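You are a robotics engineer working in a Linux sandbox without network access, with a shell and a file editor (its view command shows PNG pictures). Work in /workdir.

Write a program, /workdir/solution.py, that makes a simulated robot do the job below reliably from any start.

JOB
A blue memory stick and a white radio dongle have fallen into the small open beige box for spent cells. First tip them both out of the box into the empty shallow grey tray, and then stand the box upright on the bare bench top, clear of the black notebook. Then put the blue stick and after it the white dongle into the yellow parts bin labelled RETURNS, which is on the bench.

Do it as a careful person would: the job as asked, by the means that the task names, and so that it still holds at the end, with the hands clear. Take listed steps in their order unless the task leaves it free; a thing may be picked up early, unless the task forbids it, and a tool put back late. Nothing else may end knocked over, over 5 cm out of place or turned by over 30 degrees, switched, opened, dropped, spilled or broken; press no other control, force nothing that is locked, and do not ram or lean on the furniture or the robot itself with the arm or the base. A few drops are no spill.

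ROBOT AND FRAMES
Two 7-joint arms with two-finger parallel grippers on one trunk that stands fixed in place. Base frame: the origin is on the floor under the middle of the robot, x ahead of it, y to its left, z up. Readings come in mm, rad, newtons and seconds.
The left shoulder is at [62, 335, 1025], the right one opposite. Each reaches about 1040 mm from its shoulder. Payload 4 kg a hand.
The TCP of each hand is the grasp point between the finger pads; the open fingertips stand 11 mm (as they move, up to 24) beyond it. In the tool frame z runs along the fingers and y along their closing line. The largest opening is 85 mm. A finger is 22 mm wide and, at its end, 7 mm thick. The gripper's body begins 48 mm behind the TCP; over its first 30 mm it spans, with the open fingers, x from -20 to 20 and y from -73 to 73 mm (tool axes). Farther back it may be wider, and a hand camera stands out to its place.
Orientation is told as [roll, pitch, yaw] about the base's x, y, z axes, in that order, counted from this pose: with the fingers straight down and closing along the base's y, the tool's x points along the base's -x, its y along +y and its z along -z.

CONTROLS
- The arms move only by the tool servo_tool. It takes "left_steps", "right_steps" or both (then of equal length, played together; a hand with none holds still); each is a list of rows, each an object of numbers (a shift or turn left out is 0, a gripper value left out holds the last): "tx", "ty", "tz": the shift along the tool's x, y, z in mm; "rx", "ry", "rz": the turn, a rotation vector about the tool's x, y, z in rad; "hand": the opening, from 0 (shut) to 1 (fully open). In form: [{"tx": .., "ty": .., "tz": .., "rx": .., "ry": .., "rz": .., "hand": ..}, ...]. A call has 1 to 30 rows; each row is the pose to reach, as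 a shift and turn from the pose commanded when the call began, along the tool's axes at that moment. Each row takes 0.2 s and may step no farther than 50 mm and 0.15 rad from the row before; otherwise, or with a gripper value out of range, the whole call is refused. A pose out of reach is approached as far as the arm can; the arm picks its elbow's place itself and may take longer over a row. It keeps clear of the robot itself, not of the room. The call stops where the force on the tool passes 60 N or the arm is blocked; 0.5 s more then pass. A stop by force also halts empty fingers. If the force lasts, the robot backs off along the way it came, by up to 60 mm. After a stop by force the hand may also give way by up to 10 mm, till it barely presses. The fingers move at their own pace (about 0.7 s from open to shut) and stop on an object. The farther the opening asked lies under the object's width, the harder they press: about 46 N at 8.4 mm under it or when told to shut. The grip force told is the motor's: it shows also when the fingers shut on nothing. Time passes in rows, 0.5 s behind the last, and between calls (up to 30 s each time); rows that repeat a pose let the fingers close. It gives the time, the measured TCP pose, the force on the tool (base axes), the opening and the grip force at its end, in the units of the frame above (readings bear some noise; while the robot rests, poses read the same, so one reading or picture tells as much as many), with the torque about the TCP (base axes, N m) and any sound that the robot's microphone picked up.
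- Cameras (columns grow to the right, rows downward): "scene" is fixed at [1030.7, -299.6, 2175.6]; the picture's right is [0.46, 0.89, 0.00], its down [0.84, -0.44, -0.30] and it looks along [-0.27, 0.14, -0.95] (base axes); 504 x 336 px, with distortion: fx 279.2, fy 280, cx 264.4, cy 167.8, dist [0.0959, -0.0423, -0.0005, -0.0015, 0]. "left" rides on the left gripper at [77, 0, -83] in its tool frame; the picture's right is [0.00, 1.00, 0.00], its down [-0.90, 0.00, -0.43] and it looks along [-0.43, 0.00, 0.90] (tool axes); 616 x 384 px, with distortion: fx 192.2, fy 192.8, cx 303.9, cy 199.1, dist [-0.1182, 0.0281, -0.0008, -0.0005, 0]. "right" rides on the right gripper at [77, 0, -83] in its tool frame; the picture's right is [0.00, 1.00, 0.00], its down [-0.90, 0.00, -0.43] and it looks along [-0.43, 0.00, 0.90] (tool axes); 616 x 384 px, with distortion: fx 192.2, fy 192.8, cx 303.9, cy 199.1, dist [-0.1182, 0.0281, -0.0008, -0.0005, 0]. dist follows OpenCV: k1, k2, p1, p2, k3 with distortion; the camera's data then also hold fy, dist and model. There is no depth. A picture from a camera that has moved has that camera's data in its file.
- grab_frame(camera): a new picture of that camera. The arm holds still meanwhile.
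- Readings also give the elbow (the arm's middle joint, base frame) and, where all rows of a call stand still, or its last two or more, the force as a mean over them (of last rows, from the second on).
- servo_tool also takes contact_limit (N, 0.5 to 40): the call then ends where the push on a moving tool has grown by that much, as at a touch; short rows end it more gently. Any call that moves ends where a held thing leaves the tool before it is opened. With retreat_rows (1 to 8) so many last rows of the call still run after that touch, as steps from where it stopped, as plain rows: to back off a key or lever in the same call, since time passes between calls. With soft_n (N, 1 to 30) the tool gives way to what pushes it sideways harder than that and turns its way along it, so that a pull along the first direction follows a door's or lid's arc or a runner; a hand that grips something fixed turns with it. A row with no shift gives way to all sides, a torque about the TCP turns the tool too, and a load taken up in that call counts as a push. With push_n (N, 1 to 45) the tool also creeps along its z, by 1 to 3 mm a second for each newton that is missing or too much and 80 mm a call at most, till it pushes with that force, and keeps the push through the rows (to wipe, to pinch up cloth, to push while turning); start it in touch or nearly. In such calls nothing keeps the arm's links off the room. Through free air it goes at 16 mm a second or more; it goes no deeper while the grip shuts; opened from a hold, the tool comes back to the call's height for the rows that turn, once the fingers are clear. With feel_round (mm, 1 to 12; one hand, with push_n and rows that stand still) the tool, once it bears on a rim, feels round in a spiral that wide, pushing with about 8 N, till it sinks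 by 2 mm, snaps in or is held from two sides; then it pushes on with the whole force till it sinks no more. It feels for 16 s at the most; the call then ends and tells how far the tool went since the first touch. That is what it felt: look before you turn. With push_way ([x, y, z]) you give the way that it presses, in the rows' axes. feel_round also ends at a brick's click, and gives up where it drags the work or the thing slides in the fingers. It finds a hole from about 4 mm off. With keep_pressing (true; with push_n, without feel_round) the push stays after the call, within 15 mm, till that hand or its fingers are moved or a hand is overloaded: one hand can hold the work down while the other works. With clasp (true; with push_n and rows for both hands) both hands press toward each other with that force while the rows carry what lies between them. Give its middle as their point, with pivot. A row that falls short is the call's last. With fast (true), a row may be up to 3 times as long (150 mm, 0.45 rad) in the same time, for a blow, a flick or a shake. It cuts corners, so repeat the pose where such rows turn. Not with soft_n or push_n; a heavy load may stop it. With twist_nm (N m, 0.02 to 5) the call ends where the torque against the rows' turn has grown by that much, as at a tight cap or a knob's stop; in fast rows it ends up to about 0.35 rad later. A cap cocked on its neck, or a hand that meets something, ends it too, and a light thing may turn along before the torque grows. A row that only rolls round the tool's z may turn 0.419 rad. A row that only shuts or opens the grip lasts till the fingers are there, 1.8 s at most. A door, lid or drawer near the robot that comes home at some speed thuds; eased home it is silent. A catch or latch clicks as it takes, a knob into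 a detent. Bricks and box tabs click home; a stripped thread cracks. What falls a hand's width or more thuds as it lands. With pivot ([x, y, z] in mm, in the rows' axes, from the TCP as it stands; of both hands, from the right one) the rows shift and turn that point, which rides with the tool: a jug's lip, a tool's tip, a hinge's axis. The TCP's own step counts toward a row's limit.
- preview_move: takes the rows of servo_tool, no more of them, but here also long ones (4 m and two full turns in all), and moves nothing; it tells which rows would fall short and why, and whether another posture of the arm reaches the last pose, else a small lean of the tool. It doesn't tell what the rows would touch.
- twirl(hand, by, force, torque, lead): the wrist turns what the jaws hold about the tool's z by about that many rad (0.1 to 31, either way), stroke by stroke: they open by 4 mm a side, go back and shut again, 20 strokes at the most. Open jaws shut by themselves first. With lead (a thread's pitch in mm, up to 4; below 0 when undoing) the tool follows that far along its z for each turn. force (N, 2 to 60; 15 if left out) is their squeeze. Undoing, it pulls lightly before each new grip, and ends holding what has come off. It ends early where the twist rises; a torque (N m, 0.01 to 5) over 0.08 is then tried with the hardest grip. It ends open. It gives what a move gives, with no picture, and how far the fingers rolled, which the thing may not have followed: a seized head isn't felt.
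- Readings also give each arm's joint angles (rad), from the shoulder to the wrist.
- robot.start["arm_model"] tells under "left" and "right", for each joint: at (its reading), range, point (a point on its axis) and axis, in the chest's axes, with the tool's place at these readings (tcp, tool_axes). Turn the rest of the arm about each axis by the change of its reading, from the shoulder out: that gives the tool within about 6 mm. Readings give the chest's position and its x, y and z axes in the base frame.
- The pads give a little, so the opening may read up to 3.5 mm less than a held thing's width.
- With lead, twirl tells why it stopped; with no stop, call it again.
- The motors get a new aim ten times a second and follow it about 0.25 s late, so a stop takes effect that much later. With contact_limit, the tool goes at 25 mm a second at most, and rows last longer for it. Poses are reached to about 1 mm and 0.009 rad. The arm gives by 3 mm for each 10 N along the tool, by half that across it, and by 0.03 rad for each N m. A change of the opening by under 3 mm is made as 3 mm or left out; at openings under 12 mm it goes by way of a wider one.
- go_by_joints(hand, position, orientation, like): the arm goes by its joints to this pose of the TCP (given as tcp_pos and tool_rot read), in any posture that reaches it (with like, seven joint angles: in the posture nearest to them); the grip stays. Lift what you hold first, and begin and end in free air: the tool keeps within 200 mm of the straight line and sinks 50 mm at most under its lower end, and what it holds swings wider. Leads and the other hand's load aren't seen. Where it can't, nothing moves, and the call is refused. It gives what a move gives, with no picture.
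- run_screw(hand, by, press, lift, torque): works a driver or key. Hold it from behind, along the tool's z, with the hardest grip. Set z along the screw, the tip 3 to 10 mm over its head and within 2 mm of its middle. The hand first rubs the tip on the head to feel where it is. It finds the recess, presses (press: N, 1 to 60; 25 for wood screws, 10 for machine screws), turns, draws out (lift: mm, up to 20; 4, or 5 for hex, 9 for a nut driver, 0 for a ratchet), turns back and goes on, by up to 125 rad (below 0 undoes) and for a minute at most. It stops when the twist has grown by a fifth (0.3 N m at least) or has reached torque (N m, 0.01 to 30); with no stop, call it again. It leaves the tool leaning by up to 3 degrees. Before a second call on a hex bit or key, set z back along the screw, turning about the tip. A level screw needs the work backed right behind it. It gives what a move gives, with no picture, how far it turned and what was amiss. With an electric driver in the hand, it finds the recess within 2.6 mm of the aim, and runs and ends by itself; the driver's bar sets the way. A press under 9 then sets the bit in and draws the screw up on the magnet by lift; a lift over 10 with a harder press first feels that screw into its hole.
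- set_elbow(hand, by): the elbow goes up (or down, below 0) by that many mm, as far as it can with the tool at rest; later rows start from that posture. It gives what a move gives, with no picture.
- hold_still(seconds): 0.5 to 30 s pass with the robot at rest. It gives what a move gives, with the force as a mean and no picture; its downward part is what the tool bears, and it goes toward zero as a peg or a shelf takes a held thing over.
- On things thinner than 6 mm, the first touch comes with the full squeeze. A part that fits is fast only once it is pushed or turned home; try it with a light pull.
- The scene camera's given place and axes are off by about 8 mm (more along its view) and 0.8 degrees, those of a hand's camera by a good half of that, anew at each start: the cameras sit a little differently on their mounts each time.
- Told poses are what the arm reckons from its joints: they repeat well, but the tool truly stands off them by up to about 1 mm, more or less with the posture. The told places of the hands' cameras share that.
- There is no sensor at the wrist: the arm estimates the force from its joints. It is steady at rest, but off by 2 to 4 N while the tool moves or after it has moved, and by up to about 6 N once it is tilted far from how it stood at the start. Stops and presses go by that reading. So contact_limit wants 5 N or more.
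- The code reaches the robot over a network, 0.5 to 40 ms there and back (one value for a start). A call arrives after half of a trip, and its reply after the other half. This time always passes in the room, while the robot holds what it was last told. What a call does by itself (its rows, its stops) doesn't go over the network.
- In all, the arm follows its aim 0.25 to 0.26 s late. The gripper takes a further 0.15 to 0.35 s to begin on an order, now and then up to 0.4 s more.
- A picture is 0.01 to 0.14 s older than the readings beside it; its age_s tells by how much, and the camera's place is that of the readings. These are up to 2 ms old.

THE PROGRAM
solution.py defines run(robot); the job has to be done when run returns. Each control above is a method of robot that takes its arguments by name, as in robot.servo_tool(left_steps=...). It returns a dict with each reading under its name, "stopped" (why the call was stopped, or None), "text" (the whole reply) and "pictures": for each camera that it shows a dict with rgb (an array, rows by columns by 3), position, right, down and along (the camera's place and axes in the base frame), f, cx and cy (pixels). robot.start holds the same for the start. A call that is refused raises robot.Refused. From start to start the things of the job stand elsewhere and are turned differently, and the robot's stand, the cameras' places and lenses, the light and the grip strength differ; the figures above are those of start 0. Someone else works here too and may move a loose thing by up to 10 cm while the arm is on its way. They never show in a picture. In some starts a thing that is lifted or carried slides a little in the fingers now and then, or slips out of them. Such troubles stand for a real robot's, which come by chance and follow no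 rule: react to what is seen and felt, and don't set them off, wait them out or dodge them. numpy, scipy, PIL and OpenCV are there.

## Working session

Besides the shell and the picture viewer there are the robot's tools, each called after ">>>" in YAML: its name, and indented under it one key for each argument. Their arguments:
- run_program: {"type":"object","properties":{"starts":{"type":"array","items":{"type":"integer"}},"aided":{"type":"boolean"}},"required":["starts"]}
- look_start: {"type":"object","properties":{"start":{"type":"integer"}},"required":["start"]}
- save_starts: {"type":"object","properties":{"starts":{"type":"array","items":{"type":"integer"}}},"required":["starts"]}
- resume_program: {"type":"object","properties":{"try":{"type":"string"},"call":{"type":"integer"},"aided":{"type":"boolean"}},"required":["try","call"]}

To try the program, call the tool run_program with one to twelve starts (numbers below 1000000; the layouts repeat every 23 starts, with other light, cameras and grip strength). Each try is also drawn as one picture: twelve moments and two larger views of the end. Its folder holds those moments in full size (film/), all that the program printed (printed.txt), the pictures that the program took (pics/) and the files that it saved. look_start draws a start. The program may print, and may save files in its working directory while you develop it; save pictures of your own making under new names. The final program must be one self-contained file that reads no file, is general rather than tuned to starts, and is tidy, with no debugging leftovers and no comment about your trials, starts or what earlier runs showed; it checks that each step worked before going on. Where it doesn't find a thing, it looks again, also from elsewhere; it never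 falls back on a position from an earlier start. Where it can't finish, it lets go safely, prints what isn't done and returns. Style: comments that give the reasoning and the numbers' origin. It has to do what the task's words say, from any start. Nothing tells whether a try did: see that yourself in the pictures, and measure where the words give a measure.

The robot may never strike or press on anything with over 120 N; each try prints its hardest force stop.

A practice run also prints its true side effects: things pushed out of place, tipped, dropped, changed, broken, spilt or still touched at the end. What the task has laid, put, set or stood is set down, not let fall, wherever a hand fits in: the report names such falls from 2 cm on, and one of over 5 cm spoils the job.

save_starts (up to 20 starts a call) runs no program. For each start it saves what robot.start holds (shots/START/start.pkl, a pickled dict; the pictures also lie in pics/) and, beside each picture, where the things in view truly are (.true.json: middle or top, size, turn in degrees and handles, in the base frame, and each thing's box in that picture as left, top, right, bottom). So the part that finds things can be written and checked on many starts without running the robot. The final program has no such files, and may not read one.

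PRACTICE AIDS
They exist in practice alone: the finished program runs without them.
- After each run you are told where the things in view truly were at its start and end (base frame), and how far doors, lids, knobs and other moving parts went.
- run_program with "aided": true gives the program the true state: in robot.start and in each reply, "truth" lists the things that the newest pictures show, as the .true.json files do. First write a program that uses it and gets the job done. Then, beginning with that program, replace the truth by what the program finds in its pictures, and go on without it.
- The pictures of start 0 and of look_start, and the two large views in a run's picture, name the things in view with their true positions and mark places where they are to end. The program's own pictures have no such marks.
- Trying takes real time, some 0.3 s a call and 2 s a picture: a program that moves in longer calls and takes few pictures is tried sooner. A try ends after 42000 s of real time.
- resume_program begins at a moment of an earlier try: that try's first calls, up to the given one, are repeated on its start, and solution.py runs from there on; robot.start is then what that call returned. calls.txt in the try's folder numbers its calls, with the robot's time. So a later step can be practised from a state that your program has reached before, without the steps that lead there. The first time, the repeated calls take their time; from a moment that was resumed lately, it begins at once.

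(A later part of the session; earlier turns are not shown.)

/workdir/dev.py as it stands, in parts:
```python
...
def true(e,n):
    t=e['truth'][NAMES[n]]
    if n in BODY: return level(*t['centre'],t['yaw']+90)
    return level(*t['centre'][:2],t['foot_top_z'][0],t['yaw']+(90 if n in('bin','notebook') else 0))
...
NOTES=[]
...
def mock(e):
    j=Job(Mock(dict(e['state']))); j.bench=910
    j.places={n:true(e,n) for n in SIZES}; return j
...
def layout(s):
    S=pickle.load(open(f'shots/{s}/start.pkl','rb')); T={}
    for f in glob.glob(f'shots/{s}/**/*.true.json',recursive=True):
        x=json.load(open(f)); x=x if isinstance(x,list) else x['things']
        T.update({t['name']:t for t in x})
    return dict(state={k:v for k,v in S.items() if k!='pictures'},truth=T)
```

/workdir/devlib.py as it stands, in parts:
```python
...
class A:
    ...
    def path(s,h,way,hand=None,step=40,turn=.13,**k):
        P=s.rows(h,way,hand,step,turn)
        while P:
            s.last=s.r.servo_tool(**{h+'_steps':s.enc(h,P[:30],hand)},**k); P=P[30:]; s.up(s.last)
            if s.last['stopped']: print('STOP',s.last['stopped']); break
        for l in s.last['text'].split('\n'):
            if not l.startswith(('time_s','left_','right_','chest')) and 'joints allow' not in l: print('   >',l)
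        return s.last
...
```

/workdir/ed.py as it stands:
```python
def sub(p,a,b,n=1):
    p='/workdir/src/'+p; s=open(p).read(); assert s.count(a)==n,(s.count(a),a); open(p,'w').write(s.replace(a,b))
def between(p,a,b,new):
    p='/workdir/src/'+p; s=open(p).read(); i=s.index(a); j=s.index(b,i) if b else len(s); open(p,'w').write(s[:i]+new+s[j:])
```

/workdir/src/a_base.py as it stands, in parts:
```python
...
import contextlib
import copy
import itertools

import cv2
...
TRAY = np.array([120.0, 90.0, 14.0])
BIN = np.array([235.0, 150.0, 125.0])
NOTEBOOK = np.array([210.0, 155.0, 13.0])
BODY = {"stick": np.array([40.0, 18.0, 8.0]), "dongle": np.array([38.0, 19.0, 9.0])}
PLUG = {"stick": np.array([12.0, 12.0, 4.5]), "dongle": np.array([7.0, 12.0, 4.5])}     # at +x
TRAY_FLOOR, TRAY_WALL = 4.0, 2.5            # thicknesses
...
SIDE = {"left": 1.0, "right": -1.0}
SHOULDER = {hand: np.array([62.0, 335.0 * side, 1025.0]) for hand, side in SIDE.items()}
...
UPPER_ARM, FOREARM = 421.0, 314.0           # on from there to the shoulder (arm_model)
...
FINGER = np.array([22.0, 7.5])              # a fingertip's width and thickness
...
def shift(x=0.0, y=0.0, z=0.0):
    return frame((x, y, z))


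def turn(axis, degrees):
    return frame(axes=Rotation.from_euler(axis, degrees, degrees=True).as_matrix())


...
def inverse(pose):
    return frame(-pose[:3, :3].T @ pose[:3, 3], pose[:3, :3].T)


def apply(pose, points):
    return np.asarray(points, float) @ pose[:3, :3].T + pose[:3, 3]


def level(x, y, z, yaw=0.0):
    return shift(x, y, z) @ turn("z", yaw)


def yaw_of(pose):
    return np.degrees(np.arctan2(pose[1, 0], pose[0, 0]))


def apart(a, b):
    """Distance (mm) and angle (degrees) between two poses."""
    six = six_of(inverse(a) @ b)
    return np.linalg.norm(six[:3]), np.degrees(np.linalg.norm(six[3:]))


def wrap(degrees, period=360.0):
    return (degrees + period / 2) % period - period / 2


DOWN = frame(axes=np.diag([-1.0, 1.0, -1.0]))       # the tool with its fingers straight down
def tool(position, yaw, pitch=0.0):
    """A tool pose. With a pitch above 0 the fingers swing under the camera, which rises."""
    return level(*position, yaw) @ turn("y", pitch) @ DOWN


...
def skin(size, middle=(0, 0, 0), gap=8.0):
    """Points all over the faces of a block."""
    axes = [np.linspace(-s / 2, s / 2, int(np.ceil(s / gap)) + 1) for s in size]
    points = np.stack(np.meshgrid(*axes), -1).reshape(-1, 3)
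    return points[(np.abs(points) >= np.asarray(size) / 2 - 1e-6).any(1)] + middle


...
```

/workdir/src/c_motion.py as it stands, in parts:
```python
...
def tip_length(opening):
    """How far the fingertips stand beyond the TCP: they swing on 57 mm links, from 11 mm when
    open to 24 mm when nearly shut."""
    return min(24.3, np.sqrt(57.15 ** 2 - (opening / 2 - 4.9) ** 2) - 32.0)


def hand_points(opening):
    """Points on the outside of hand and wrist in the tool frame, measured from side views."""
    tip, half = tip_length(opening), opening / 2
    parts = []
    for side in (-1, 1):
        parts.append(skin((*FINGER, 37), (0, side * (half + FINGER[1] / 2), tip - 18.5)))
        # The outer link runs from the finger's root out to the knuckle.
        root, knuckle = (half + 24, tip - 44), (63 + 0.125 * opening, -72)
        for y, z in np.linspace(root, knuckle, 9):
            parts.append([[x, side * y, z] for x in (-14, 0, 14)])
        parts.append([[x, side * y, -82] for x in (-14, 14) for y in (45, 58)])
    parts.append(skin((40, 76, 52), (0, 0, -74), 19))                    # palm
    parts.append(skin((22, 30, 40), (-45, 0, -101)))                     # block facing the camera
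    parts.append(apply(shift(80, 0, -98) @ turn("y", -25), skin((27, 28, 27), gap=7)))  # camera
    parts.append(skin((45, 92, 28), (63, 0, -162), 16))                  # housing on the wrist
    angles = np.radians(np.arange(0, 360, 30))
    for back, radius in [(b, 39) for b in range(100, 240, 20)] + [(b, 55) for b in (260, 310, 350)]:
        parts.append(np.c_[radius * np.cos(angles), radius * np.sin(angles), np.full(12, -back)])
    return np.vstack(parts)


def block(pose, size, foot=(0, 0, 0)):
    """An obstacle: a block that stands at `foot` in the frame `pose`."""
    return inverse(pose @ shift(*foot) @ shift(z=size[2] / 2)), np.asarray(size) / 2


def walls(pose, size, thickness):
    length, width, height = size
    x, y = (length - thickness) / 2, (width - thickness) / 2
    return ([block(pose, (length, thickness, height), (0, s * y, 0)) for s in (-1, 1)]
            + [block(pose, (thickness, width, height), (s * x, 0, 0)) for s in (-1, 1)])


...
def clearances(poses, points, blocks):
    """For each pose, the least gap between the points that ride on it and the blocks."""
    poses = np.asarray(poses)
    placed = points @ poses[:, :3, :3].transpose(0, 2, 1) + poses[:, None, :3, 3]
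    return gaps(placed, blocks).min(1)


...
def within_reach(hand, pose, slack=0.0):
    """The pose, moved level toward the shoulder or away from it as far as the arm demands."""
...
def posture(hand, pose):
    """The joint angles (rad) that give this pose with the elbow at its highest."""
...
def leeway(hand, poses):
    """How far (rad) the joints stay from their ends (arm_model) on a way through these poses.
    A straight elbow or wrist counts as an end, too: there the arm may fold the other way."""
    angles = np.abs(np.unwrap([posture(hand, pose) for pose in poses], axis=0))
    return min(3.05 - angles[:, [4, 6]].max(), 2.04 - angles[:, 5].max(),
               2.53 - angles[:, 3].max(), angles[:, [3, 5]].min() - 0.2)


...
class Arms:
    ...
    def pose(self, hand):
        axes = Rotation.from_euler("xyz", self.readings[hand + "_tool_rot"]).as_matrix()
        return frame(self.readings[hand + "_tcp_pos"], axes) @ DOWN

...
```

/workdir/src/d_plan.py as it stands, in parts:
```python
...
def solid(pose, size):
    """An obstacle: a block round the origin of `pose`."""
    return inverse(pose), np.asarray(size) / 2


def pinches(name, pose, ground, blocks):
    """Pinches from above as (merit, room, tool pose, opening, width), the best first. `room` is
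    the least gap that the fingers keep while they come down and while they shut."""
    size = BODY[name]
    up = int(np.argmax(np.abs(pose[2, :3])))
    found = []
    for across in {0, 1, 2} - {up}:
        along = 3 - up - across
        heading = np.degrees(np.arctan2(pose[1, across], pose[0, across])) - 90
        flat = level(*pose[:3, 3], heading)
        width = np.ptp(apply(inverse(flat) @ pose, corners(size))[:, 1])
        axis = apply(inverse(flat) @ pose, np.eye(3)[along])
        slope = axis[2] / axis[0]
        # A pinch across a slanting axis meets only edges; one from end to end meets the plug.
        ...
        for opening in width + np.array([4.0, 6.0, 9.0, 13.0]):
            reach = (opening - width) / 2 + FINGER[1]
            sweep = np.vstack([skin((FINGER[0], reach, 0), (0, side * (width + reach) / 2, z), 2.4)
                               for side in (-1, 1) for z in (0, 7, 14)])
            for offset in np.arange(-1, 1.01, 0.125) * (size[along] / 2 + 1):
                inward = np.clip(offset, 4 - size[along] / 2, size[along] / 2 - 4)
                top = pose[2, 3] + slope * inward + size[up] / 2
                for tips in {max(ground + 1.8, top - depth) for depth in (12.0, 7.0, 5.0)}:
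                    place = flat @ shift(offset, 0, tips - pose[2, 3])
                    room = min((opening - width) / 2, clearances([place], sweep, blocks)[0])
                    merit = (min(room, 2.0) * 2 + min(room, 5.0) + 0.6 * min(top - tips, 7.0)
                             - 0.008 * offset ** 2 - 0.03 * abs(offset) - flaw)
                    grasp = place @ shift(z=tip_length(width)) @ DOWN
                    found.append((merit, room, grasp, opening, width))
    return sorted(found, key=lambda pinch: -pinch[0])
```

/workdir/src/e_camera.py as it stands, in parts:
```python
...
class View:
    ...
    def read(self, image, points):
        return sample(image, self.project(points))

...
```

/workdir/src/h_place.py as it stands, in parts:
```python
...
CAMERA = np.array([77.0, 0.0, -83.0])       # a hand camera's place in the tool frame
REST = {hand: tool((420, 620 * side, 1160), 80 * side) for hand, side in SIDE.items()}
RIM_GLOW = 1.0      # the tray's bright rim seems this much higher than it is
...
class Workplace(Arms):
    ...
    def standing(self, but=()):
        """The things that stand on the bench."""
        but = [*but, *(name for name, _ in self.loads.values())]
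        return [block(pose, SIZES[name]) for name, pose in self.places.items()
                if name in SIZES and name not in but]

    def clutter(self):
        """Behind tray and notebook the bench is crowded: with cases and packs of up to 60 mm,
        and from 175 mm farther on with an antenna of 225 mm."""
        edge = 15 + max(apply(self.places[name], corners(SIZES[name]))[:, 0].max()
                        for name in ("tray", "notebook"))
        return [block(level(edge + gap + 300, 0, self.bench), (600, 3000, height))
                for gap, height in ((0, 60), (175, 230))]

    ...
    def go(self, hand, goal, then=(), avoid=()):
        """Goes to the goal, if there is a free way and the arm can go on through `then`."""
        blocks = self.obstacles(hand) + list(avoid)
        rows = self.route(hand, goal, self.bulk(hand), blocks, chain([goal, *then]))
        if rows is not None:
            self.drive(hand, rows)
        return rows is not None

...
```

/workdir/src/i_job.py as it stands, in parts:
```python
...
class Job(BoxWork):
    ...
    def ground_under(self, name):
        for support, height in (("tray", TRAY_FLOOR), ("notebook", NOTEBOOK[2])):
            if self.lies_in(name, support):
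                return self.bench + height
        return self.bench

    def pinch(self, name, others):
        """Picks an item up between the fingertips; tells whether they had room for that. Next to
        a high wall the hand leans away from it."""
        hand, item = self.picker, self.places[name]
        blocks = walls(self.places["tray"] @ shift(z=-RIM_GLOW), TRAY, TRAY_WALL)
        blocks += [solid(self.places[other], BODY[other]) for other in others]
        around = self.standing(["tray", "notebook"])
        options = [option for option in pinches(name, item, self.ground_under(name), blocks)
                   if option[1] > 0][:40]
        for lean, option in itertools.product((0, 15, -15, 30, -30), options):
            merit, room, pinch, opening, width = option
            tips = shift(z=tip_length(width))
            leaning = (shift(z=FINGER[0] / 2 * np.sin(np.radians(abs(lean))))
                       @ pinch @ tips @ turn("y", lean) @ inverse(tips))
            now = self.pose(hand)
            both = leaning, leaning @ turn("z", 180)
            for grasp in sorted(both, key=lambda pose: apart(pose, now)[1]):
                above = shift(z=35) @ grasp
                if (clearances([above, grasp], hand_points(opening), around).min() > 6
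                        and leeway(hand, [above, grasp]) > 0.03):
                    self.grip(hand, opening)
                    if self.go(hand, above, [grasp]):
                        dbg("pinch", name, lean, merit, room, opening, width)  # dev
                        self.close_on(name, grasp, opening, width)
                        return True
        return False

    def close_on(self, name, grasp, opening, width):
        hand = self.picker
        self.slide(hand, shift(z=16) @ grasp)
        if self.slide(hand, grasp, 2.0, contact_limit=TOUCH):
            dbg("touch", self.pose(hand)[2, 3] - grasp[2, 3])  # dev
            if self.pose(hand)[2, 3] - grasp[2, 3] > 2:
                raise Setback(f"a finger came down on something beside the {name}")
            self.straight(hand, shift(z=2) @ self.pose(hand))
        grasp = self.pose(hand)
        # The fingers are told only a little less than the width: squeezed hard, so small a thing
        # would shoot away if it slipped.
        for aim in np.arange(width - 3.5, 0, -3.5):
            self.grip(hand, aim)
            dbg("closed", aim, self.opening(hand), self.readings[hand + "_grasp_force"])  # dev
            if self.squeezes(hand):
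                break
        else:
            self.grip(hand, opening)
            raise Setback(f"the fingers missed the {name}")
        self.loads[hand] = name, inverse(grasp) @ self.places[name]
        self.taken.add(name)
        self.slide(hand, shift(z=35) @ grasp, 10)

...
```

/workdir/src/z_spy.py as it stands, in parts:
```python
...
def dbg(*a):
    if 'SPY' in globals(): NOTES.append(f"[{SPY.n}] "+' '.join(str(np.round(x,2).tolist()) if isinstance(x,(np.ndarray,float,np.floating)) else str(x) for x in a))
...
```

```bash
cd /workdir && ls src; cat src/h_place.py; cat src/b_*.py
```

```text
a_base.py
c_motion.py
d_plan.py
e_camera.py
f_things.py
g_items.py
h_place.py
i_job.py
z_spy.py


# ---------------------------------------------------------------------------------------------
# Moving about the bench and keeping track of the things on it
# ---------------------------------------------------------------------------------------------
SIZES = {"box": BOX, "tray": TRAY, "bin": BIN, "notebook": NOTEBOOK}
FINDERS = {"box": find_box, "tray": find_tray, "bin": find_bin}
CAMERA = np.array([77.0, 0.0, -83.0])       # a hand camera's place in the tool frame
REST = {hand: tool((420, 620 * side, 1160), 80 * side) for hand, side in SIDE.items()}
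RIM_GLOW = 1.0      # the tray's bright rim seems this much higher than it is
TOUCH = 7.0         # N; the force reading is off by up to 4 N while the arm moves
BUMP = 12.0         # N; ends a move that should touch nothing


def outside_of(name):
    """Points all over a thing that a hand may hold; a plug may be at either end of an item."""
    if name == "box":
        return skin(BOX, (0, 0, BOX[2] / 2), 15)
    return skin(BODY[name] + [2 * PLUG[name][0], 0, 0])


class Workplace(Arms):
    """What is known of the bench, and the moves and looks that rest on it."""

    def __init__(self, robot):
        super().__init__(robot)
        self.mounts = {}        # by hand: the camera's pose in the tool frame
        self.bench = 900.0      # height of the bench top; a usual one until it is measured
        self.bare = None        # the map of the bare bench
        self.places = {}        # by name: where a thing was last known to be
        self.loads = {}         # by hand: the held thing's name and its pose in the tool frame

    def bench_top(self):
        return [block(level(600, 0, self.bench - 100), (2000, 3000, 100))]

    def standing(self, but=()):
        """The things that stand on the bench."""
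        but = [*but, *(name for name, _ in self.loads.values())]
        return [block(pose, SIZES[name]) for name, pose in self.places.items()
                if name in SIZES and name not in but]

    def clutter(self):
        """Behind tray and notebook the bench is crowded: with cases and packs of up to 60 mm,
        and from 175 mm farther on with an antenna of 225 mm."""
        edge = 15 + max(apply(self.places[name], corners(SIZES[name]))[:, 0].max()
                        for name in ("tray", "notebook"))
        return [block(level(edge + gap + 300, 0, self.bench), (600, 3000, height))
                for gap, height in ((0, 60), (175, 230))]

    def other_arm(self, hand):
        """The other hand with its load, its wrist and its upper arm, with 20 mm to spare."""
        other, = SIDE.keys() - {hand}
        points, blocks = self.bulk(other), []
        for part in (points[points[:, 2] > -180], points[points[:, 2] <= -180]):
            middle = (part.min(0) + part.max(0)) / 2
            blocks.append(solid(self.pose(other) @ shift(*middle), np.ptp(part, axis=0) + 40))
        bone = self.readings[other + "_elbow"] - SHOULDER[other]
        axes = Rotation.align_vectors([bone], [[0, 0, 1]])[0].as_matrix()
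        return blocks + [block(frame(SHOULDER[other], axes), (150, 150, UPPER_ARM))]

    def obstacles(self, hand):
        return self.bench_top() + self.standing() + self.other_arm(hand)

    def bulk(self, hand):
        """Points on the hand and on what it holds, in the tool frame."""
        points = [hand_points(self.opening(hand))]
        if hand in self.loads:
            name, held = self.loads[hand]
            points.append(apply(held, outside_of(name)))
        return np.vstack(points)

    def holds(self, hand, name):
        return hand in self.loads and self.loads[hand][0] == name

    def nearer(self, name):
        """The hand on this thing's side."""
        return "left" if self.places[name][1, 3] > 0 else "right"

    def lies_in(self, name, container):
        offset = apply(inverse(self.places[container]), self.places[name][:3, 3])
        return bool((np.abs(offset[:2]) < SIZES[container][:2] / 2).all())

    def drive(self, hand, rows, **options):
        """Follows the rows and makes sure of the load. Tells whether a touch ended them."""
        start = self.pose(hand)
        stopped = self.follow(hand, rows, **options) or ""
        if hand in self.loads and ("left the tool" in stopped or not self.squeezes(hand)):
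            # Unless the robot felt it go, it fell before the move began.
            name, held = self.loads.pop(hand)
            fallen = (self.pose(hand) if stopped else start) @ held
            self.places[name] = level(*fallen[:2, 3], self.bench, yaw_of(fallen))
            dbg("slip", name, fallen[:3, 3], np.degrees(np.arccos(fallen[2, 2])), self.opening(hand))  # dev
            raise Setback(f"the {name} slipped out of the fingers")
        if stopped and "contact_limit" not in options:
            raise Setback(f"the {hand} arm was stopped: {stopped}")
        if not stopped and max(apart(self.pose(hand), rows[-1])) > 4:
            raise Setback(f"the {hand} arm fell short of its aim")
        return bool(stopped)

    def slide(self, hand, goal, step=12.0, **options):
        return self.drive(hand, line(self.pose(hand), goal, step), **options)

    def go(self, hand, goal, then=(), avoid=()):
        """Goes to the goal, if there is a free way and the arm can go on through `then`."""
        blocks = self.obstacles(hand) + list(avoid)
        rows = self.route(hand, goal, self.bulk(hand), blocks, chain([goal, *then]))
        if rows is not None:
            self.drive(hand, rows)
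        return rows is not None

    def rise(self, hand):
        """Takes a hand up to where a move by the joints, which may sink by 50 mm, passes over the
        bin. If the other arm bars the way straight up, it slants toward the hand's own side."""
        for aside in (0, 50, 100):
            way = shift(0, SIDE[hand] * aside, self.bench + 240 - self.pose(hand)[2, 3])
            if way[2, 3] > 25:
                self.straight(hand, within_reach(hand, way @ self.pose(hand)))
        if self.pose(hand)[2, 3] < self.bench + BIN[2] + 70:
            raise Trouble(f"the {hand} hand can't rise")

    def rest(self, hand):
        if apart(self.pose(hand), REST[hand])[0] > 5:
            self.rise(hand)
            self.by_joints(hand, REST[hand])

    def unwind(self, hand):
        """Brings an arm whose elbow or wrist has strayed back to its usual posture."""
        strayed = self.readings[hand + "_joint angles"] - posture(hand, self.pose(hand))
        if np.abs(strayed[[2, 5]]).max() > 1:
            self.rise(hand)
            self.by_joints(hand, self.pose(hand))

    def shot(self, hand):
        picture = self.robot.grab_frame(camera=hand)["pictures"][hand]
        return picture, self.pose(hand), self.opening(hand)

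    def view(self, hand, picture, pose, opening):
        view = View(picture, pose @ self.mounts[hand])
        view.hide_hand(pose, opening)
        if hand in self.loads:
            name, held = self.loads[hand]
            view.hide(apply(pose @ held, outside_of(name)), 6)
        return view

    def look(self, hand):
        return self.view(hand, *self.shot(hand))

    def look_down(self, hand, place, height, offsets):
        """Views from `height` above a place on the bench, with the camera set back and aside by
        each of the offsets. Where the hand has no room there, they are taken from higher up."""
        now, points = swing_and_yaw(self.pose(hand))[1], self.bulk(hand)
        turns = sorted(range(-180, 180, 30), key=abs)
        # The held box fills the middle of the picture, so the place has to show above it. And the
        # box is to pass over the tray's rim even if it slides down as far as the pads allow, 45 mm.
        camera = CAMERA + np.multiply([25, 0, 15], self.holds(hand, "box"))
        for rise, turned in itertools.product((0, 35, 70, 120), turns):
            over = level(*place[:2], self.bench + height + rise, now + turned) @ DOWN
            poses = [within_reach(hand, over @ shift(*-camera) @ shift(x, y), 10 + rise / 2)
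                     for x, y in offsets]
            room = clearances(chain([poses[0], *poses]), points, self.obstacles(hand)).min()
            if room > 20 and leeway(hand, poses) > 0.1 and self.go(hand, poses[0], poses[1:]):
                views = [self.look(hand)]
                for pose in poses[1:]:
                    self.slide(hand, pose, ROW_MM)
                    views.append(self.look(hand))
                return views
        raise Setback(f"the {hand} arm finds no way to a place from which to look")

    def locate(self, name, hand):
        """Finds the box, the tray or the bin afresh: round its last place, else from higher up
        and farther round. What is found off to the side gets another look from above. Gives the
        last views."""
        height = SIZES[name][2] + 180
        close = height, [(0.1 * height, -35), (0.1 * height, 35)], 140
        wide = 300, [(90, -130), (90, 130), (-40, 0)], 280
        pose = self.places[name]
        for attempt in range(5):
            height, offsets, half = wide if pose is None else close
            last = self.places[name][:2, 3]
            SPY.tag = name  # dev
            views = self.look_down(hand, last, height, offsets)
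            pose = FINDERS[name](views, self.bench, last, np.array([half, half]))
            check(name, pose)  # dev
            if pose is not None:
                self.places[name] = pose
                if (half == close[2] or attempt > 2) and np.hypot(*(pose[:2, 3] - last)) < 60:
                    return views
        raise Trouble(f"I can't find the {name}")

    def bin_seems_moved(self, views):
        seen, _, area = fit_bin(views, [self.places["bin"]])
        dbg("binfit", area, *apart(seen, self.places["bin"]))  # dev
        return area > 3000 and max(apart(seen, self.places["bin"])) > 6

    def survey(self):
        """Looks over the bench with both hands, and from other places if a thing stays unseen."""
        shots = {hand: [] for hand in SIDE}
        for hand in SIDE:
            self.by_joints(hand, REST[hand])
        for ahead, wider in ((0, 0), (70, 110)):
            for hand, side in SIDE.items():
                # Four yaws show the bench from all sides, and give the calibration four backdrops.
                for x, y, yaw, pitch in ((500, 170, 0, -5), (520, 290, 90, 0),
                                         (470, 200, 180, 10), (500, 50, 255, 0)):
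                    place = (x + ahead, 30 + side * (y + wider), 1130)
                    SPY.tag = "survey"  # dev
                    if self.go(hand, within_reach(hand, tool(place, side * yaw, pitch))):
                        shots[hand].append(self.shot(hand))
                self.rest(hand)
            if all(self.mount_camera(hand, shots[hand]) for hand in SIDE) and self.map_bench(
                    [self.view(hand, *shot) for hand in SIDE for shot in shots[hand]]):
                return
        missing = ", ".join(name for name in SIZES if name not in self.places)
        raise Trouble(f"I can't make out these things: {missing}")

    def mount_camera(self, hand, shots):
        if len(shots) < 3:
            return False
        picture, pose, _ = shots[0]
        axes = Rotation.from_matrix(np.transpose([picture[k] for k in ("right", "down", "along")]))
        told = inverse(pose) @ frame(picture["position"], axes.as_matrix())
        self.mounts[hand], score = calibrate([shot[0] for shot in shots], told)
        dbg("mount", hand, score)  # dev
        return score > 0.3      # about 0.6 when it has found the gripper, 0.15 when not

    def map_bench(self, views):
        """Searches the part of the bench that the arms can work on; tells whether all is there."""
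        middle, half = np.array([520.0, 0.0]), np.array([220.0, 600.0])
        self.bench, self.places = bench_height(views, middle, half - [50, 200]), {}
        for name, find in (("tray", find_tray), ("bin", find_bin), ("box", find_box),
                           ("notebook", find_notebook)):
            pose = find(views, self.bench, middle, half)
            check(name, pose)  # dev
            if pose is None:
                return False
            self.places[name] = pose
            if name == "tray":
                self.bench = pose[2, 3] - RIM_GLOW
            elif name == "box":     # it stands on the notebook or near it
                middle, half = pose[:2, 3], np.array([170.0, 170.0])
        self.bare = bare_bench(views, self.bench, self.places["notebook"])
        return Truecat: 'src/b_*.py': No such file or directory
```

```bash
cd /workdir && cat dev.py; cat build.sh; cat /tmp/ck.py; ls runs/029_start120; tail -30 runs/029_start120/printed.txt
```

```text
import glob,lg,mont,numpy as np,cv2,time,pickle,os
exec(''.join(open(f).read() for f in sorted(glob.glob('/workdir/src/[a-i]_*.py'))))
NAMES={'box':'spent cell box','tray':'flashed board tray','bin':'parts bin','stick':'memory stick','dongle':'radio dongle','notebook':'notebook'}
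def true(e,n):
    t=e['truth'][NAMES[n]]
    if n in BODY: return level(*t['centre'],t['yaw']+90)
    return level(*t['centre'][:2],t['foot_top_z'][0],t['yaw']+(90 if n in('bin','notebook') else 0))
def hpose(e,h):
    return frame(e['state'][h+'_tcp_pos'],Rotation.from_euler('xyz',e['state'][h+'_tool_rot']).as_matrix())@DOWN
def mkview(e,h,mount):
    v=View(e['pics'][h],hpose(e,h)@mount); v.hide_hand(hpose(e,h),float(np.clip(e['state'][h+'_grip_width'],0,85))); return v
def told(e,h):
    p=e['pics'][h]; return inverse(hpose(e,h))@frame(p['position'],Rotation.from_matrix(np.array([p[k] for k in ("right","down","along")]).T).as_matrix())
RUNS=sorted(d for d in glob.glob('runs/010_*') if not d.endswith('24'))+['runs/009_start13','runs/009_start18']
np.set_printoptions(precision=2,suppress=True,linewidth=200)

NOTES=[]
def dbg(*a): NOTES.append(' '.join(str(np.round(x,2).tolist()) if isinstance(x,(np.ndarray,float,np.floating)) else str(x) for x in a))
class _S: tag=''; n=0
SPY=_S()
def check(*a): pass
def check_held(*a): pass
class Mock:
    Refused=KeyError
    def __init__(s,st): s.start=st
def mock(e):
    j=Job(Mock(dict(e['state']))); j.bench=910
    j.places={n:true(e,n) for n in SIZES}; return j
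def survey_views(d,L=None):
    L=L or lg.load(d,tags=['survey']); j=Job(Mock(L[0]['state'])); sh={h:[(e['pics'][h],hpose(e,h),85.) for e in L if e['tag']=='survey' and h in e['pics']] for h in SIDE}
    for h in SIDE: j.mount_camera(h,sh[h])
    return j,[j.view(h,*s) for h in SIDE for s in sh[h]]
import json
def layout(s):
    S=pickle.load(open(f'shots/{s}/start.pkl','rb')); T={}
    for f in glob.glob(f'shots/{s}/**/*.true.json',recursive=True):
        x=json.load(open(f)); x=x if isinstance(x,list) else x['things']
        T.update({t['name']:t for t in x})
    return dict(state={k:v for k,v in S.items() if k!='pictures'},truth=T)
#!/bin/bash
# ./build.sh -> development build; ./build.sh final -> clean build
cd /workdir
if [ "$1" = final ]; then cat src/[a-i]_*.py | grep -v '# dev$' > solution.py
else cat src/[a-i]_*.py src/z_spy.py > solution.py; fi
python3 -m py_compile solution.py && python3 -m pyflakes solution.py 2>/dev/null; wc -l solution.py
cat src/[a-i]_*.py | grep -v '# dev$' | awk 'length>100{n++} END{print n+0, "long lines"}'
import numpy as np,sys
sys.path.insert(0,'/workdir')
from dev import level,apply,inverse,block,clearances,outside_of,NOTEBOOK,BIN
def ck(s,box,note,binp,stick,dongle):
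    B=level(*binp[:2],910,binp[2]+90); o=[]
    for p in (stick,dongle):
        q=apply(inverse(B),p); o.append(f"({q[0]:.0f},{q[1]:.0f},z{q[2]:.0f}) {'in' if abs(q[0])<110 and abs(q[1])<68 and q[2]<20 else 'OUT'}")
    gap=clearances([level(box[0],box[1],box[2]-30,box[3])],outside_of('box'),[block(level(*note,910,0),NOTEBOOK)])[0]
    print(s,'box foot',box[2]-30,'gap to notebook %.0f'%gap,'stick',o[0],'dongle',o[1])
calls.txt
film
film.png
pics
printed.txt
solution.py
Setback: the stick slipped out of the fingers.
Stopped: the fingers have no room at the stick. Not done: put the stick into the bin; put the dongle into the bin.
```

```bash
cd /workdir && cat > /tmp/nearwall.py <<'EOF'
import sys
sys.path.insert(0,'/workdir')
import dev
from dev import *
def trial(s,name,item):
    j=mock(layout(s)); del j.places['box']
    j.places[name]=item
    hand=j.picker; res={}
    # start: hand over the item, as after the views; other hand at rest
    def setpose(h,p):
        j.readings[h+'_tcp_pos']=p[:3,3]; j.readings[h+'_tool_rot']=Rotation.from_matrix((p@DOWN)[:3,:3]).as_euler('xyz')
        a=posture(h,p); j.readings[h+'_joint angles']=a
        j.readings[h+'_elbow']=SHOULDER[h]+UPPER_ARM*np.array([np.sin(a[1])*np.cos(-SIDE[h]*a[0]),np.sin(a[1])*np.sin(-SIDE[h]*a[0]),np.cos(a[1])])
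    for h in SIDE: setpose(h,REST[h])
    setpose(hand,within_reach(hand,tool((*item[:2,3],910+200),80*SIDE[hand])))
    def grip(h,o): j.readings[h+'_grip_width']=o; return o
    j.grip=grip; j.can_follow=lambda h,r: leeway(h,r)>-0.02; j.drive=lambda *a,**k: False
    j.close_on=lambda n,g,o,w: res.update(g=g,o=o,w=w)
    NOTES.clear(); t=time.time(); ok=j.pinch(name,[]); 
    return ok,(NOTES[-1] if ok else ''),time.time()-t,res
def sample(rng,s,maxgap=30):
    e=layout(s); B=true(e,'bin'); T=true(e,'tray'); N=true(e,'notebook')
    while True:
        name=['stick','dongle'][rng.integers(2)]
        p=apply(B,[rng.uniform(-170,170),rng.uniform(-130,130),BODY[name][2]/2])
        item=level(*p,rng.uniform(0,360))
        pts=np.vstack([skin(BODY[name],gap=3),skin(PLUG[name],((BODY[name][0]+PLUG[name][0])/2,0,0),3)])
        g=clearances([item],pts,[block(B,BIN)])[0]
        if not 0<g<maxgap: continue
        if clearances([item],pts,[block(T,TRAY),block(N,NOTEBOOK)])[0]<0: continue
        # within 90 mm of the way from the tray to the bin
        a,b=T[:2,3],B[:2,3]; t=np.clip((p[:2]-a)@(b-a)/((b-a)@(b-a)),0,1)
        if np.linalg.norm(p[:2]-a-t*(b-a))>90: continue
        return name,item,g
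if __name__=='__main__':
    rng=np.random.default_rng(0); out=[]
    import collections
    for k in range(int(sys.argv[1])):
        s=k%23; name,item,g=sample(rng,s)
        ok,note,t,res=trial(s,name,item); out.append((ok,g,t,note))
        if not ok and len(sys.argv)>2:
            B=true(layout(s),'bin'); print(s,name,'gap %.0f'%g,apply(inverse(B),item[:3,3])[:2].round(),'yaw %.0f'%wrap(yaw_of(item)-yaw_of(B),180),item[:2,3].round())
    for lo,hi in((0,5),(5,15),(15,30)):
        x=[o for o in out if lo<=o[1]<hi]; print(lo,hi,sum(o[0] for o in x),'/',len(x))
    print('time max',max(o[2] for o in out),collections.Counter(o[3].split()[2] for o in out if o[0]))
EOF
ls shots | head -30 | tr '\n' ' '; time python3 /tmp/nearwall.py 92
python3 - <<'EOF'
from dev import *
print([int(clearances([true(layout(s),'tray')],skin(TRAY,(0,0,7)),[block(true(layout(s),'bin'),BIN)])[0]) for s in range(23)])
EOF
```

```text
0 1 10 11 12 13 14 15 16 17 18 19 2 20 21 22 23 24 25 26 27 28 29 3 30 31 32 33 34 35 0 5 6 / 15
5 15 24 / 31
15 30 43 / 46
time max 12.504435539245605 Counter({'15': 33, '-15': 17, '30': 12, '0': 7, '-30': 4})
[137, 202, 44, 17, 62, 179, 97, 61, 52, 225, 69, 62, 161, 209, 197, 102, 48, 98, 106, 108, 175, 28, 53]
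real	1m1.401s
user	0m58.847s
sys	0m2.588s
```

```bash
cd /workdir && cp -r src src_029 && python3 - <<'EOF'
from ed import *
sub('a_base.py','import copy\nimport itertools','import copy\nimport functools\nimport itertools')
sub('a_base.py','def hand_points(opening):','@functools.lru_cache(32)\ndef hand_points(opening):')
sub('d_plan.py','''def pinches(name, pose, ground, blocks):
    """Pinches from above as (merit, room, tool pose, opening, width), the best first. `room` is
    the least gap that the fingers keep while they come down and while they shut."""
    size = BODY[name]
    up = int(np.argmax(np.abs(pose[2, :3])))
''','''def pinches(name, pose, ground, blocks, lean):
    """Pinches from above as (merit, tool pose, opening, width), the best first. In all of them
    the fingers have room while they come down and while they shut."""
    size = BODY[name]
    up = int(np.argmax(np.abs(pose[2, :3])))
    # The more the fingers lean, the nearer to their lower corner they bear: right on it at 45.
    bearing = FINGER[0] / 2 * lean / 45
    leaning = (shift(z=(FINGER[0] / 2 - abs(bearing)) * np.sin(np.radians(abs(lean))))
               @ turn("y", lean) @ shift(-bearing))
''')
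sub('d_plan.py','''place = flat @ shift(offset, 0, tips - pose[2, 3])
''','''place = flat @ shift(offset, 0, tips - pose[2, 3]) @ leaning
''')
sub('d_plan.py','''                    grasp = place @ shift(z=tip_length(width)) @ DOWN
                    found.append((merit, room, grasp, opening, width))
''','''                    if room > 0:
                        grasp = place @ shift(z=tip_length(width)) @ DOWN
                        found.append((merit, grasp, opening, width))
''')
s=open('src/i_job.py').read()
a=s.index('    def pinch(self, name, others):'); b=s.index('    def close_on(')
s=s[:a]+'''    def pinch(self, name, others):
        """Picks an item up between the fingertips; tells whether they had room for that. Next to
        a high wall the hand leans away from it, and at need makes do with less room."""
        hand, item, now = self.picker, self.places[name], self.pose(self.picker)
        blocks = walls(self.places["tray"] @ shift(z=-RIM_GLOW), TRAY, TRAY_WALL)
        blocks += [solid(self.places[other], BODY[other]) for other in others]
        around = self.standing(["tray", "notebook"]) + self.clutter()[1:]
        for margin, lean in itertools.product((6, 1), (0, 15, -15, 30, -30, 45, -45)):
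            options = pinches(name, item, self.ground_under(name), blocks, lean)
            if not options and not lean:
                break
            # A pinch at an item's very end is worth 4 less than one at its middle.
            for merit, pinch, opening, width in options:
                both = pinch, pinch @ turn("z", 180)
                for grasp in sorted(both, key=lambda pose: apart(pose, now)[1]):
                    above = shift(z=35) @ grasp
                    if (merit > options[0][0] - 4 and apply(grasp, CAMERA)[2] > self.bench + 50
                            and clearances([grasp], hand_points(opening), around)[0] > margin
                            and leeway(hand, [above, grasp]) > 0.03):
                        self.grip(hand, opening)
                        if self.go(hand, above, [grasp]):
                            dbg("pinch", name, lean, margin, merit, opening, width)  # dev
                            self.close_on(name, grasp, opening, width)
                            return True
        return False

'''+s[b:]
open('src/i_job.py','w').write(s)
EOF
grep -n "pinches(" src/*.py; time python3 /tmp/nearwall.py 138 v
```

```text
src/d_plan.py:11:def pinches(name, pose, ground, blocks):
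src/i_job.py:315:        options = [option for option in pinches(name, item, self.ground_under(name), blocks)
3 stick gap 19 [  24. -106.] yaw -9 [460. -69.]
10 dongle gap 2 [-90.  96.] yaw -38 [420. -42.]
11 dongle gap 4 [-130.   83.] yaw 33 [579. -72.]
0 stick gap 4 [-107.  100.] yaw 52 [ 643. -208.]
1 dongle gap 1 [-113.   87.] yaw 18 [ 559. -172.]
5 stick gap 0 [ 22. -96.] yaw 83 [ 537. -313.]
10 stick gap 8 [ 48. 101.] yaw -31 [554. -75.]
19 dongle gap 2 [-112.   92.] yaw 30 [ 566. -325.]
1 dongle gap 7 [-140.  -32.] yaw -71 [ 438. -166.]
2 dongle gap 12 [121. -97.] yaw 9 [ 643. -135.]
4 stick gap 8 [-31. 101.] yaw 34 [500. -20.]
8 stick gap 6 [-135.   -3.] yaw 83 [ 520. -255.]
10 stick gap 8 [48. 96.] yaw -10 [553. -80.]
16 dongle gap 2 [114. -94.] yaw -26 [452. -87.]
0 dongle gap 2 [-138.   29.] yaw -58 [ 571. -179.]
1 stick gap 7 [-125.   98.] yaw 68 [ 568. -158.]
3 stick gap 26 [156. -71.] yaw 72 [328. -33.]
5 dongle gap 3 [136. -45.] yaw 72 [ 441. -233.]
10 stick gap 22 [ 68. 107.] yaw -1 [575. -75.]
0 stick gap 1 [-81. 108.] yaw -88 [ 651. -234.]
1 dongle gap 17 [-95. 109.] yaw -25 [ 583. -185.]
2 dongle gap 16 [147. -72.] yaw 68 [ 617. -111.]
6 stick gap 9 [-14. -95.] yaw -5 [ 495. -194.]
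7 dongle gap 4 [88. 90.] yaw 6 [ 540. -120.]
8 dongle gap 9 [-146.  -20.] yaw 55 [ 513. -236.]
9 dongle gap 8 [ 54. -94.] yaw 5 [ 511. -397.]
14 dongle gap 26 [  4. 111.] yaw 1 [ 610. -291.]
16 dongle gap 1 [-28. -95.] yaw -38 [ 541. -198.]
21 stick gap 18 [-72. 106.] yaw -14 [ 560. -118.]
1 stick gap 10 [-106.   98.] yaw -14 [ 571. -176.]
4 stick gap 18 [-67. 106.] yaw -14 [469.  -1.]
5 stick gap 1 [-3. 85.] yaw 0 [ 385. -415.]
7 dongle gap 6 [104. 101.] yaw 35 [ 556. -110.]
14 dongle gap 4 [-37.  96.] yaw -29 [ 575. -264.]
22 stick gap 4 [80. 95.] yaw 23 [ 399. -181.]
0 5 10 / 25
5 15 35 / 47
15 30 58 / 66
time max 16.32943892478943 Counter({'15': 43, '-15': 25, '30': 19, '0': 9, '-30': 7})Traceback (most recent call last):
  File "<stdin>", line 3, in <module>
  File "/workdir/ed.py", line 2, in sub
    p='/workdir/src/'+p; s=open(p).read(); assert s.count(a)==n,(s.count(a),a); open(p,'w').write(s.replace(a,b))
                                                  ^^^^^^^^^^^^^
AssertionError: (0, 'def hand_points(opening):')

real	1m50.798s
user	1m46.953s
sys	0m4.015s
```

```bash
cd /workdir && grep -n "def hand_points\|import functools" src/*.py; diff -r src src_029; ls -d src_029; cmp solution.py final_029.py && echo same
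```

```text
src/a_base.py:10:import functools
src/c_motion.py:12:def hand_points(opening):
diff -r src/a_base.py src_029/a_base.py
10d9
< import functools
src_029
same
```

```bash
cd /workdir && python3 - <<'EOF'
from ed import *
sub('c_motion.py','def hand_points(opening):','@functools.lru_cache(32)\ndef hand_points(opening):')
sub('d_plan.py','''def pinches(name, pose, ground, blocks):
    """Pinches from above as (merit, room, tool pose, opening, width), the best first. `room` is
    the least gap that the fingers keep while they come down and while they shut."""
    size = BODY[name]
    up = int(np.argmax(np.abs(pose[2, :3])))
''','''def pinches(name, pose, ground, blocks, lean):
    """Pinches from above as (merit, tool pose, opening, width), the best first. In all of them
    the fingers have room while they come down and while they shut."""
    size = BODY[name]
    up = int(np.argmax(np.abs(pose[2, :3])))
    # The more the fingers lean, the nearer to their lower corner they bear: right on it at 45.
    bearing = FINGER[0] / 2 * lean / 45
    leaning = (shift(z=(FINGER[0] / 2 - abs(bearing)) * np.sin(np.radians(abs(lean))))
               @ turn("y", lean) @ shift(-bearing))
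''')
sub('d_plan.py','''place = flat @ shift(offset, 0, tips - pose[2, 3])
''','''place = flat @ shift(offset, 0, tips - pose[2, 3]) @ leaning
''')
sub('d_plan.py','''                    grasp = place @ shift(z=tip_length(width)) @ DOWN
                    found.append((merit, room, grasp, opening, width))
''','''                    if room > 0:
                        grasp = place @ shift(z=tip_length(width)) @ DOWN
                        found.append((merit, grasp, opening, width))
''')
s=open('src/i_job.py').read()
a=s.index('    def pinch(self, name, others):'); b=s.index('    def close_on(')
s=s[:a]+'''    def pinch(self, name, others):
        """Picks an item up between the fingertips; tells whether they had room for that. Next to
        a high wall the hand leans away from it, and at need makes do with less room."""
        hand, item, now = self.picker, self.places[name], self.pose(self.picker)
        blocks = walls(self.places["tray"] @ shift(z=-RIM_GLOW), TRAY, TRAY_WALL)
        blocks += [solid(self.places[other], BODY[other]) for other in others]
        around = self.standing(["tray", "notebook"]) + self.clutter()[1:]
        for margin, lean in itertools.product((6, 1), (0, 15, -15, 30, -30, 45, -45)):
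            options = pinches(name, item, self.ground_under(name), blocks, lean)
            if not options and not lean:
                break
            # A pinch at an item's very end is worth 4 less than one at its middle.
            for merit, pinch, opening, width in options:
                both = pinch, pinch @ turn("z", 180)
                for grasp in sorted(both, key=lambda pose: apart(pose, now)[1]):
                    above = shift(z=35) @ grasp
                    if (merit > options[0][0] - 4 and apply(grasp, CAMERA)[2] > self.bench + 50
                            and clearances([grasp], hand_points(opening), around)[0] > margin
                            and leeway(hand, [above, grasp]) > 0.03):
                        self.grip(hand, opening)
                        if self.go(hand, above, [grasp]):
                            dbg("pinch", name, lean, margin, merit, opening, width)  # dev
                            self.close_on(name, grasp, opening, width)
                            return True
        return False

'''+s[b:]
open('src/i_job.py','w').write(s)
EOF
grep -n "pinches(" src/*.py; time python3 /tmp/nearwall.py 138 v
```

```text
src/d_plan.py:11:def pinches(name, pose, ground, blocks, lean):
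src/i_job.py:316:            options = pinches(name, item, self.ground_under(name), blocks, lean)
Still running in the background as job /tmp/bash_jobs.1000/032492cbcc92 (pid 8698).
```

```bash
cat /tmp/bash_jobs.1000/032492cbcc92/stdout /tmp/bash_jobs.1000/032492cbcc92/stderr
```

```text
src/d_plan.py:11:def pinches(name, pose, ground, blocks, lean):
src/i_job.py:316:            options = pinches(name, item, self.ground_under(name), blocks, lean)
1 dongle gap 1 [-113.   87.] yaw 18 [ 559. -172.]
2 dongle gap 12 [121. -97.] yaw 9 [ 643. -135.]
10 stick gap 8 [48. 96.] yaw -10 [553. -80.]
0 dongle gap 2 [-138.   29.] yaw -58 [ 571. -179.]
3 stick gap 26 [156. -71.] yaw 72 [328. -33.]
0 stick gap 1 [-81. 108.] yaw -88 [ 651. -234.]
14 dongle gap 26 [  4. 111.] yaw 1 [ 610. -291.]
14 dongle gap 4 [-37.  96.] yaw -29 [ 575. -264.]
0 5 21 / 25
5 15 45 / 47
15 30 64 / 66
time max 98.3655366897583 Counter({'15': 59, '-15': 33, '0': 18, '30': 12, '-30': 6, '45': 2})

real	10m33.194s
user	9m58.904s
sys	0m32.811s
```

```bash
cd /workdir && cat > /tmp/nw2.py <<'EOF'
import sys
sys.path.insert(0,'/tmp'); sys.path.insert(0,'/workdir')
from nearwall import *
import collections
rng=np.random.default_rng(0)
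want={(1,559),(2,643),(10,553),(0,571),(3,328),(0,651),(14,610),(14,575)}
for k in range(138):
    s=k%23; name,item,g=sample(rng,s)
    if (s,int(round(item[0,3]))) not in want: continue
    j=mock(layout(s)); del j.places['box']; hand=j.picker
    blocks=walls(j.places['tray'],TRAY,TRAY_WALL); around=j.standing(['tray','notebook'])+j.clutter()[1:]
    pts=skin(BODY[name]); print(s,name,hand,'gap %.0f'%g,'to tray %.0f'%clearances([item],pts,blocks)[0],item[:2,3].round(),'bin yaw %.0f'%yaw_of(j.places['bin']))
    for lean in (0,15,-15,30,-30,45,-45):
        t=time.time(); o=pinches(name,item,910,blocks,lean); t=time.time()-t; best=(-99,)
        bl=(-99,)
        for m,p,op,w in o:
            for gr in (p,p@turn('z',180)):
                if m>o[0][0]-4 and apply(gr,CAMERA)[2]>960:
                    c=clearances([gr],hand_points(op),around)[0]
                    if c>best[0]: best=(c,leeway(hand,[shift(z=35)@gr,gr]))
                    if c>1:
                        l=leeway(hand,[shift(z=35)@gr,gr])
                        if l>bl[0]: bl=(l,c)
        print('   ',lean,len(o),'t %.2f'%t,np.round(best,2),np.round(bl,2))
EOF
python3 /tmp/nw2.py
```

```text
1 dongle right gap 1 to tray 184 [ 559. -172.] bin yaw -80
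    0 408 t 0.13 [-16.62   0.79] [-99]
    15 408 t 0.13 [4.16 0.05] [0.05 1.8 ]
    -15 408 t 0.12 [-31.82   0.55] [-99]
    30 408 t 0.13 [15.62 -0.16] [-0.06  1.9 ]
    -30 408 t 0.12 [-32.74   0.51] [-99]
    45 408 t 0.13 [16.33 -0.52] [-0.52 16.33]
    -45 408 t 0.11 [-29.95   0.34] [-99]
2 dongle right gap 12 to tray 54 [ 643. -135.] bin yaw 93
    0 408 t 0.12 [-1.92  0.58] [-99]
    15 408 t 0.12 [6.07 0.46] [0.48 1.93]
    -15 408 t 0.10 [-21.1    0.63] [-99]
    30 408 t 0.12 [11.32 -0.32] [0.36 1.79]
    -30 408 t 0.12 [-25.63   0.24] [-99]
    45 408 t 0.12 [4.8  0.17] [0.25 1.04]
    -45 408 t 0.12 [-34.04   0.5 ] [-99]
10 stick right gap 8 to tray 61 [553. -80.] bin yaw -16
    0 272 t 0.08 [-17.88   0.74] [-99]
    15 272 t 0.08 [-33.08   0.69] [-99]
    -15 272 t 0.08 [2.91 0.36] [0.37 1.11]
    30 272 t 0.08 [-38.72   0.12] [-99]
    -30 272 t 0.08 [ 9.78 -0.15] [-0.07  1.18]
    45 272 t 0.08 [-33.09  -0.31] [-99]
    -45 272 t 0.08 [10.55 -0.42] [-0.42  1.94]
0 dongle right gap 2 to tray 103 [ 571. -179.] bin yaw -89
    0 408 t 0.11 [-16.35   0.74] [-99]
    15 408 t 0.12 [-0.17  0.84] [-99]
    -15 408 t 0.12 [-8.21  0.3 ] [-99]
    30 408 t 0.12 [0.16 0.83] [-99]
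    -30 408 t 0.12 [-1.38 -0.34] [-99]
    45 408 t 0.11 [0.67 0.74] [-99]
    -45 408 t 0.11 [ 3.06 -0.51] [-0.51  2.75]
3 stick right gap 26 to tray 6 [328. -33.] bin yaw 150
    0 104 t 0.08 [-20.92   0.73] [-99]
    15 96 t 0.08 [-16.06   0.4 ] [-99]
    -15 116 t 0.06 [-11.7  -0. ] [-99]
    30 88 t 0.06 [-9.25  0.02] [-99]
    -30 118 t 0.06 [-2.67  0.28] [-99]
    45 104 t 0.08 [-2.78 -0.12] [-99]
    -45 106 t 0.08 [ 4.83 -0.03] [-0.02  1.03]
0 stick right gap 1 to tray 167 [ 651. -234.] bin yaw -89
    0 272 t 0.08 [-5.36  0.58] [-99]
    15 272 t 0.08 [-26.37   0.54] [-99]
    -15 272 t 0.08 [20.24 -0.2 ] [0.06 1.88]
    30 272 t 0.08 [-18.9    0.41] [-99]
    -30 272 t 0.08 [32.13 -0.32] [-0.32 32.13]
    45 272 t 0.08 [-13.12   0.28] [-99]
    -45 272 t 0.09 [-15.11  -0.51] [-99]
14 dongle right gap 26 to tray 242 [ 610. -291.] bin yaw -57
    0 408 t 0.12 [-9.67  0.72] [-99]
    15 408 t 0.12 [-28.76   0.5 ] [-99]
    -15 408 t 0.12 [15.71  0.32] [0.36 1.28]
    30 408 t 0.12 [-29.47   0.23] [-99]
    -30 408 t 0.12 [31.33 -0.3 ] [-0.06 10.33]
    45 408 t 0.12 [-29.39  -0.04] [-99]
    -45 408 t 0.12 [21.58 -0.46] [-0.45 13.59]
14 dongle right gap 4 to tray 217 [ 575. -264.] bin yaw -57
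    0 408 t 0.12 [-16.62   0.78] [-99]
    15 408 t 0.11 [-31.82   0.55] [-99]
    -15 408 t 0.12 [ 2.22 -0.04] [-0.04  1.07]
    30 408 t 0.12 [-45.31   0.09] [-99]
    -30 408 t 0.11 [ 2.32 -0.14] [-0.13  1.17]
    45 408 t 0.11 [-57.03   0.62] [-99]
    -45 408 t 0.10 [ 2.84 -0.53] [-0.53  2.33]
```

```bash
cd /workdir && python3 - <<'EOF'
s=open('src/i_job.py').read()
a=s.index('    def pinch(self, name, others):'); b=s.index('    def close_on(')
s=s[:a]+'''    def feasible(self, options, margin):
        """Those of the pinches, either way round, that the arm reaches and in which the hand stays
        this far from all that is high, and its camera (50 mm) over all that is low."""
        hand, now = self.picker, self.pose(self.picker)
        around = self.standing(["tray", "notebook"]) + self.clutter()[1:]
        for merit, pinch, opening, width in options:
            if merit < options[0][0] - 4:       # as much as a pinch loses at an item's very end
                return
            for grasp in sorted((pinch, pinch @ turn("z", 180)), key=lambda g: apart(g, now)[1]):
                if (apply(grasp, CAMERA)[2] > self.bench + 50
                        and clearances([grasp], hand_points(opening), around)[0] > margin
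                        and leeway(hand, [shift(z=35) @ grasp, grasp]) > 0.03):
                    yield grasp, opening, width

    def pinch(self, name, others):
        """Picks an item up between the fingertips; tells whether they had room for that. Next to
        a high wall the hand leans away from it, and at need makes do with less room."""
        hand, ground = self.picker, self.ground_under(name)
        blocks = walls(self.places["tray"] @ shift(z=-RIM_GLOW), TRAY, TRAY_WALL)
        blocks += [solid(self.places[other], BODY[other]) for other in others]
        for margin, lean in itertools.product((6, 1), (0, 15, -15, 30, -30, 45, -45)):
            options = pinches(name, self.places[name], ground, blocks, lean)
            if not options and not lean:        # what bars the fingers is low: no lean helps
                break
            for grasp, opening, width in itertools.islice(self.feasible(options, margin), 10):
                self.grip(hand, opening)
                if self.go(hand, shift(z=35) @ grasp, [grasp]):
                    dbg("pinch", name, lean, margin, opening, width)  # dev
                    self.close_on(name, grasp, opening, width)
                    return True
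        return False

'''+s[b:]
open('src/i_job.py','w').write(s)
EOF
./build.sh; time timeout 560 python3 /tmp/nearwall.py 138 v; sed -n '128,142p;158,175p' runs/029_start120/calls.txt | cut -c1-110
```

```text
1804 solution.py
0 long lines
1 dongle gap 1 [-113.   87.] yaw 18 [ 559. -172.]
2 dongle gap 12 [121. -97.] yaw 9 [ 643. -135.]
10 stick gap 8 [48. 96.] yaw -10 [553. -80.]
0 dongle gap 2 [-138.   29.] yaw -58 [ 571. -179.]
3 stick gap 26 [156. -71.] yaw 72 [328. -33.]
0 stick gap 1 [-81. 108.] yaw -88 [ 651. -234.]
1 dongle gap 17 [-95. 109.] yaw -25 [ 583. -185.]
2 dongle gap 16 [147. -72.] yaw 68 [ 617. -111.]
14 dongle gap 26 [  4. 111.] yaw 1 [ 610. -291.]
21 stick gap 18 [-72. 106.] yaw -14 [ 560. -118.]
14 dongle gap 4 [-37.  96.] yaw -29 [ 575. -264.]
0 5 21 / 25
5 15 45 / 47
15 30 61 / 66
time max 18.2403507232666 Counter({'15': 56, '-15': 32, '0': 18, '30': 13, '-30': 6, '45': 2})
128 219.9 s servo_tool
129 219.9 s grab_frame
130 228.4 s servo_tool
131 228.5 s preview_move
132 229.8 s servo_tool
133 230.9 s servo_tool
134 233.4 s servo_tool
135 234.7 s servo_tool
136 236.2 s servo_tool
137 237.0 s preview_move
138 239.6 s servo_tool
139 240.7 s servo_tool
140 244.8 s go_by_joints
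141 244.8 s preview_move
142 246.7 s servo_tool
158 269.1 s grab_frame
159 270.3 s servo_tool
160 270.3 s grab_frame
161 273.5 s preview_move
162 275.0 s servo_tool
163 275.0 s grab_frame
164 276.3 s servo_tool
165 276.4 s grab_frame
166 277.7 s servo_tool
167 277.7 s grab_frame
168 279.0 s servo_tool
169 279.0 s grab_frame
170 287.2 s servo_tool
171 287.3 s preview_move
172 290.6 s servo_tool
173 290.6 s grab_frame
174 291.9 s servo_tool
175 292.0 s grab_frame
real	3m53.941s
user	3m46.990s
sys	0m6.969s
```

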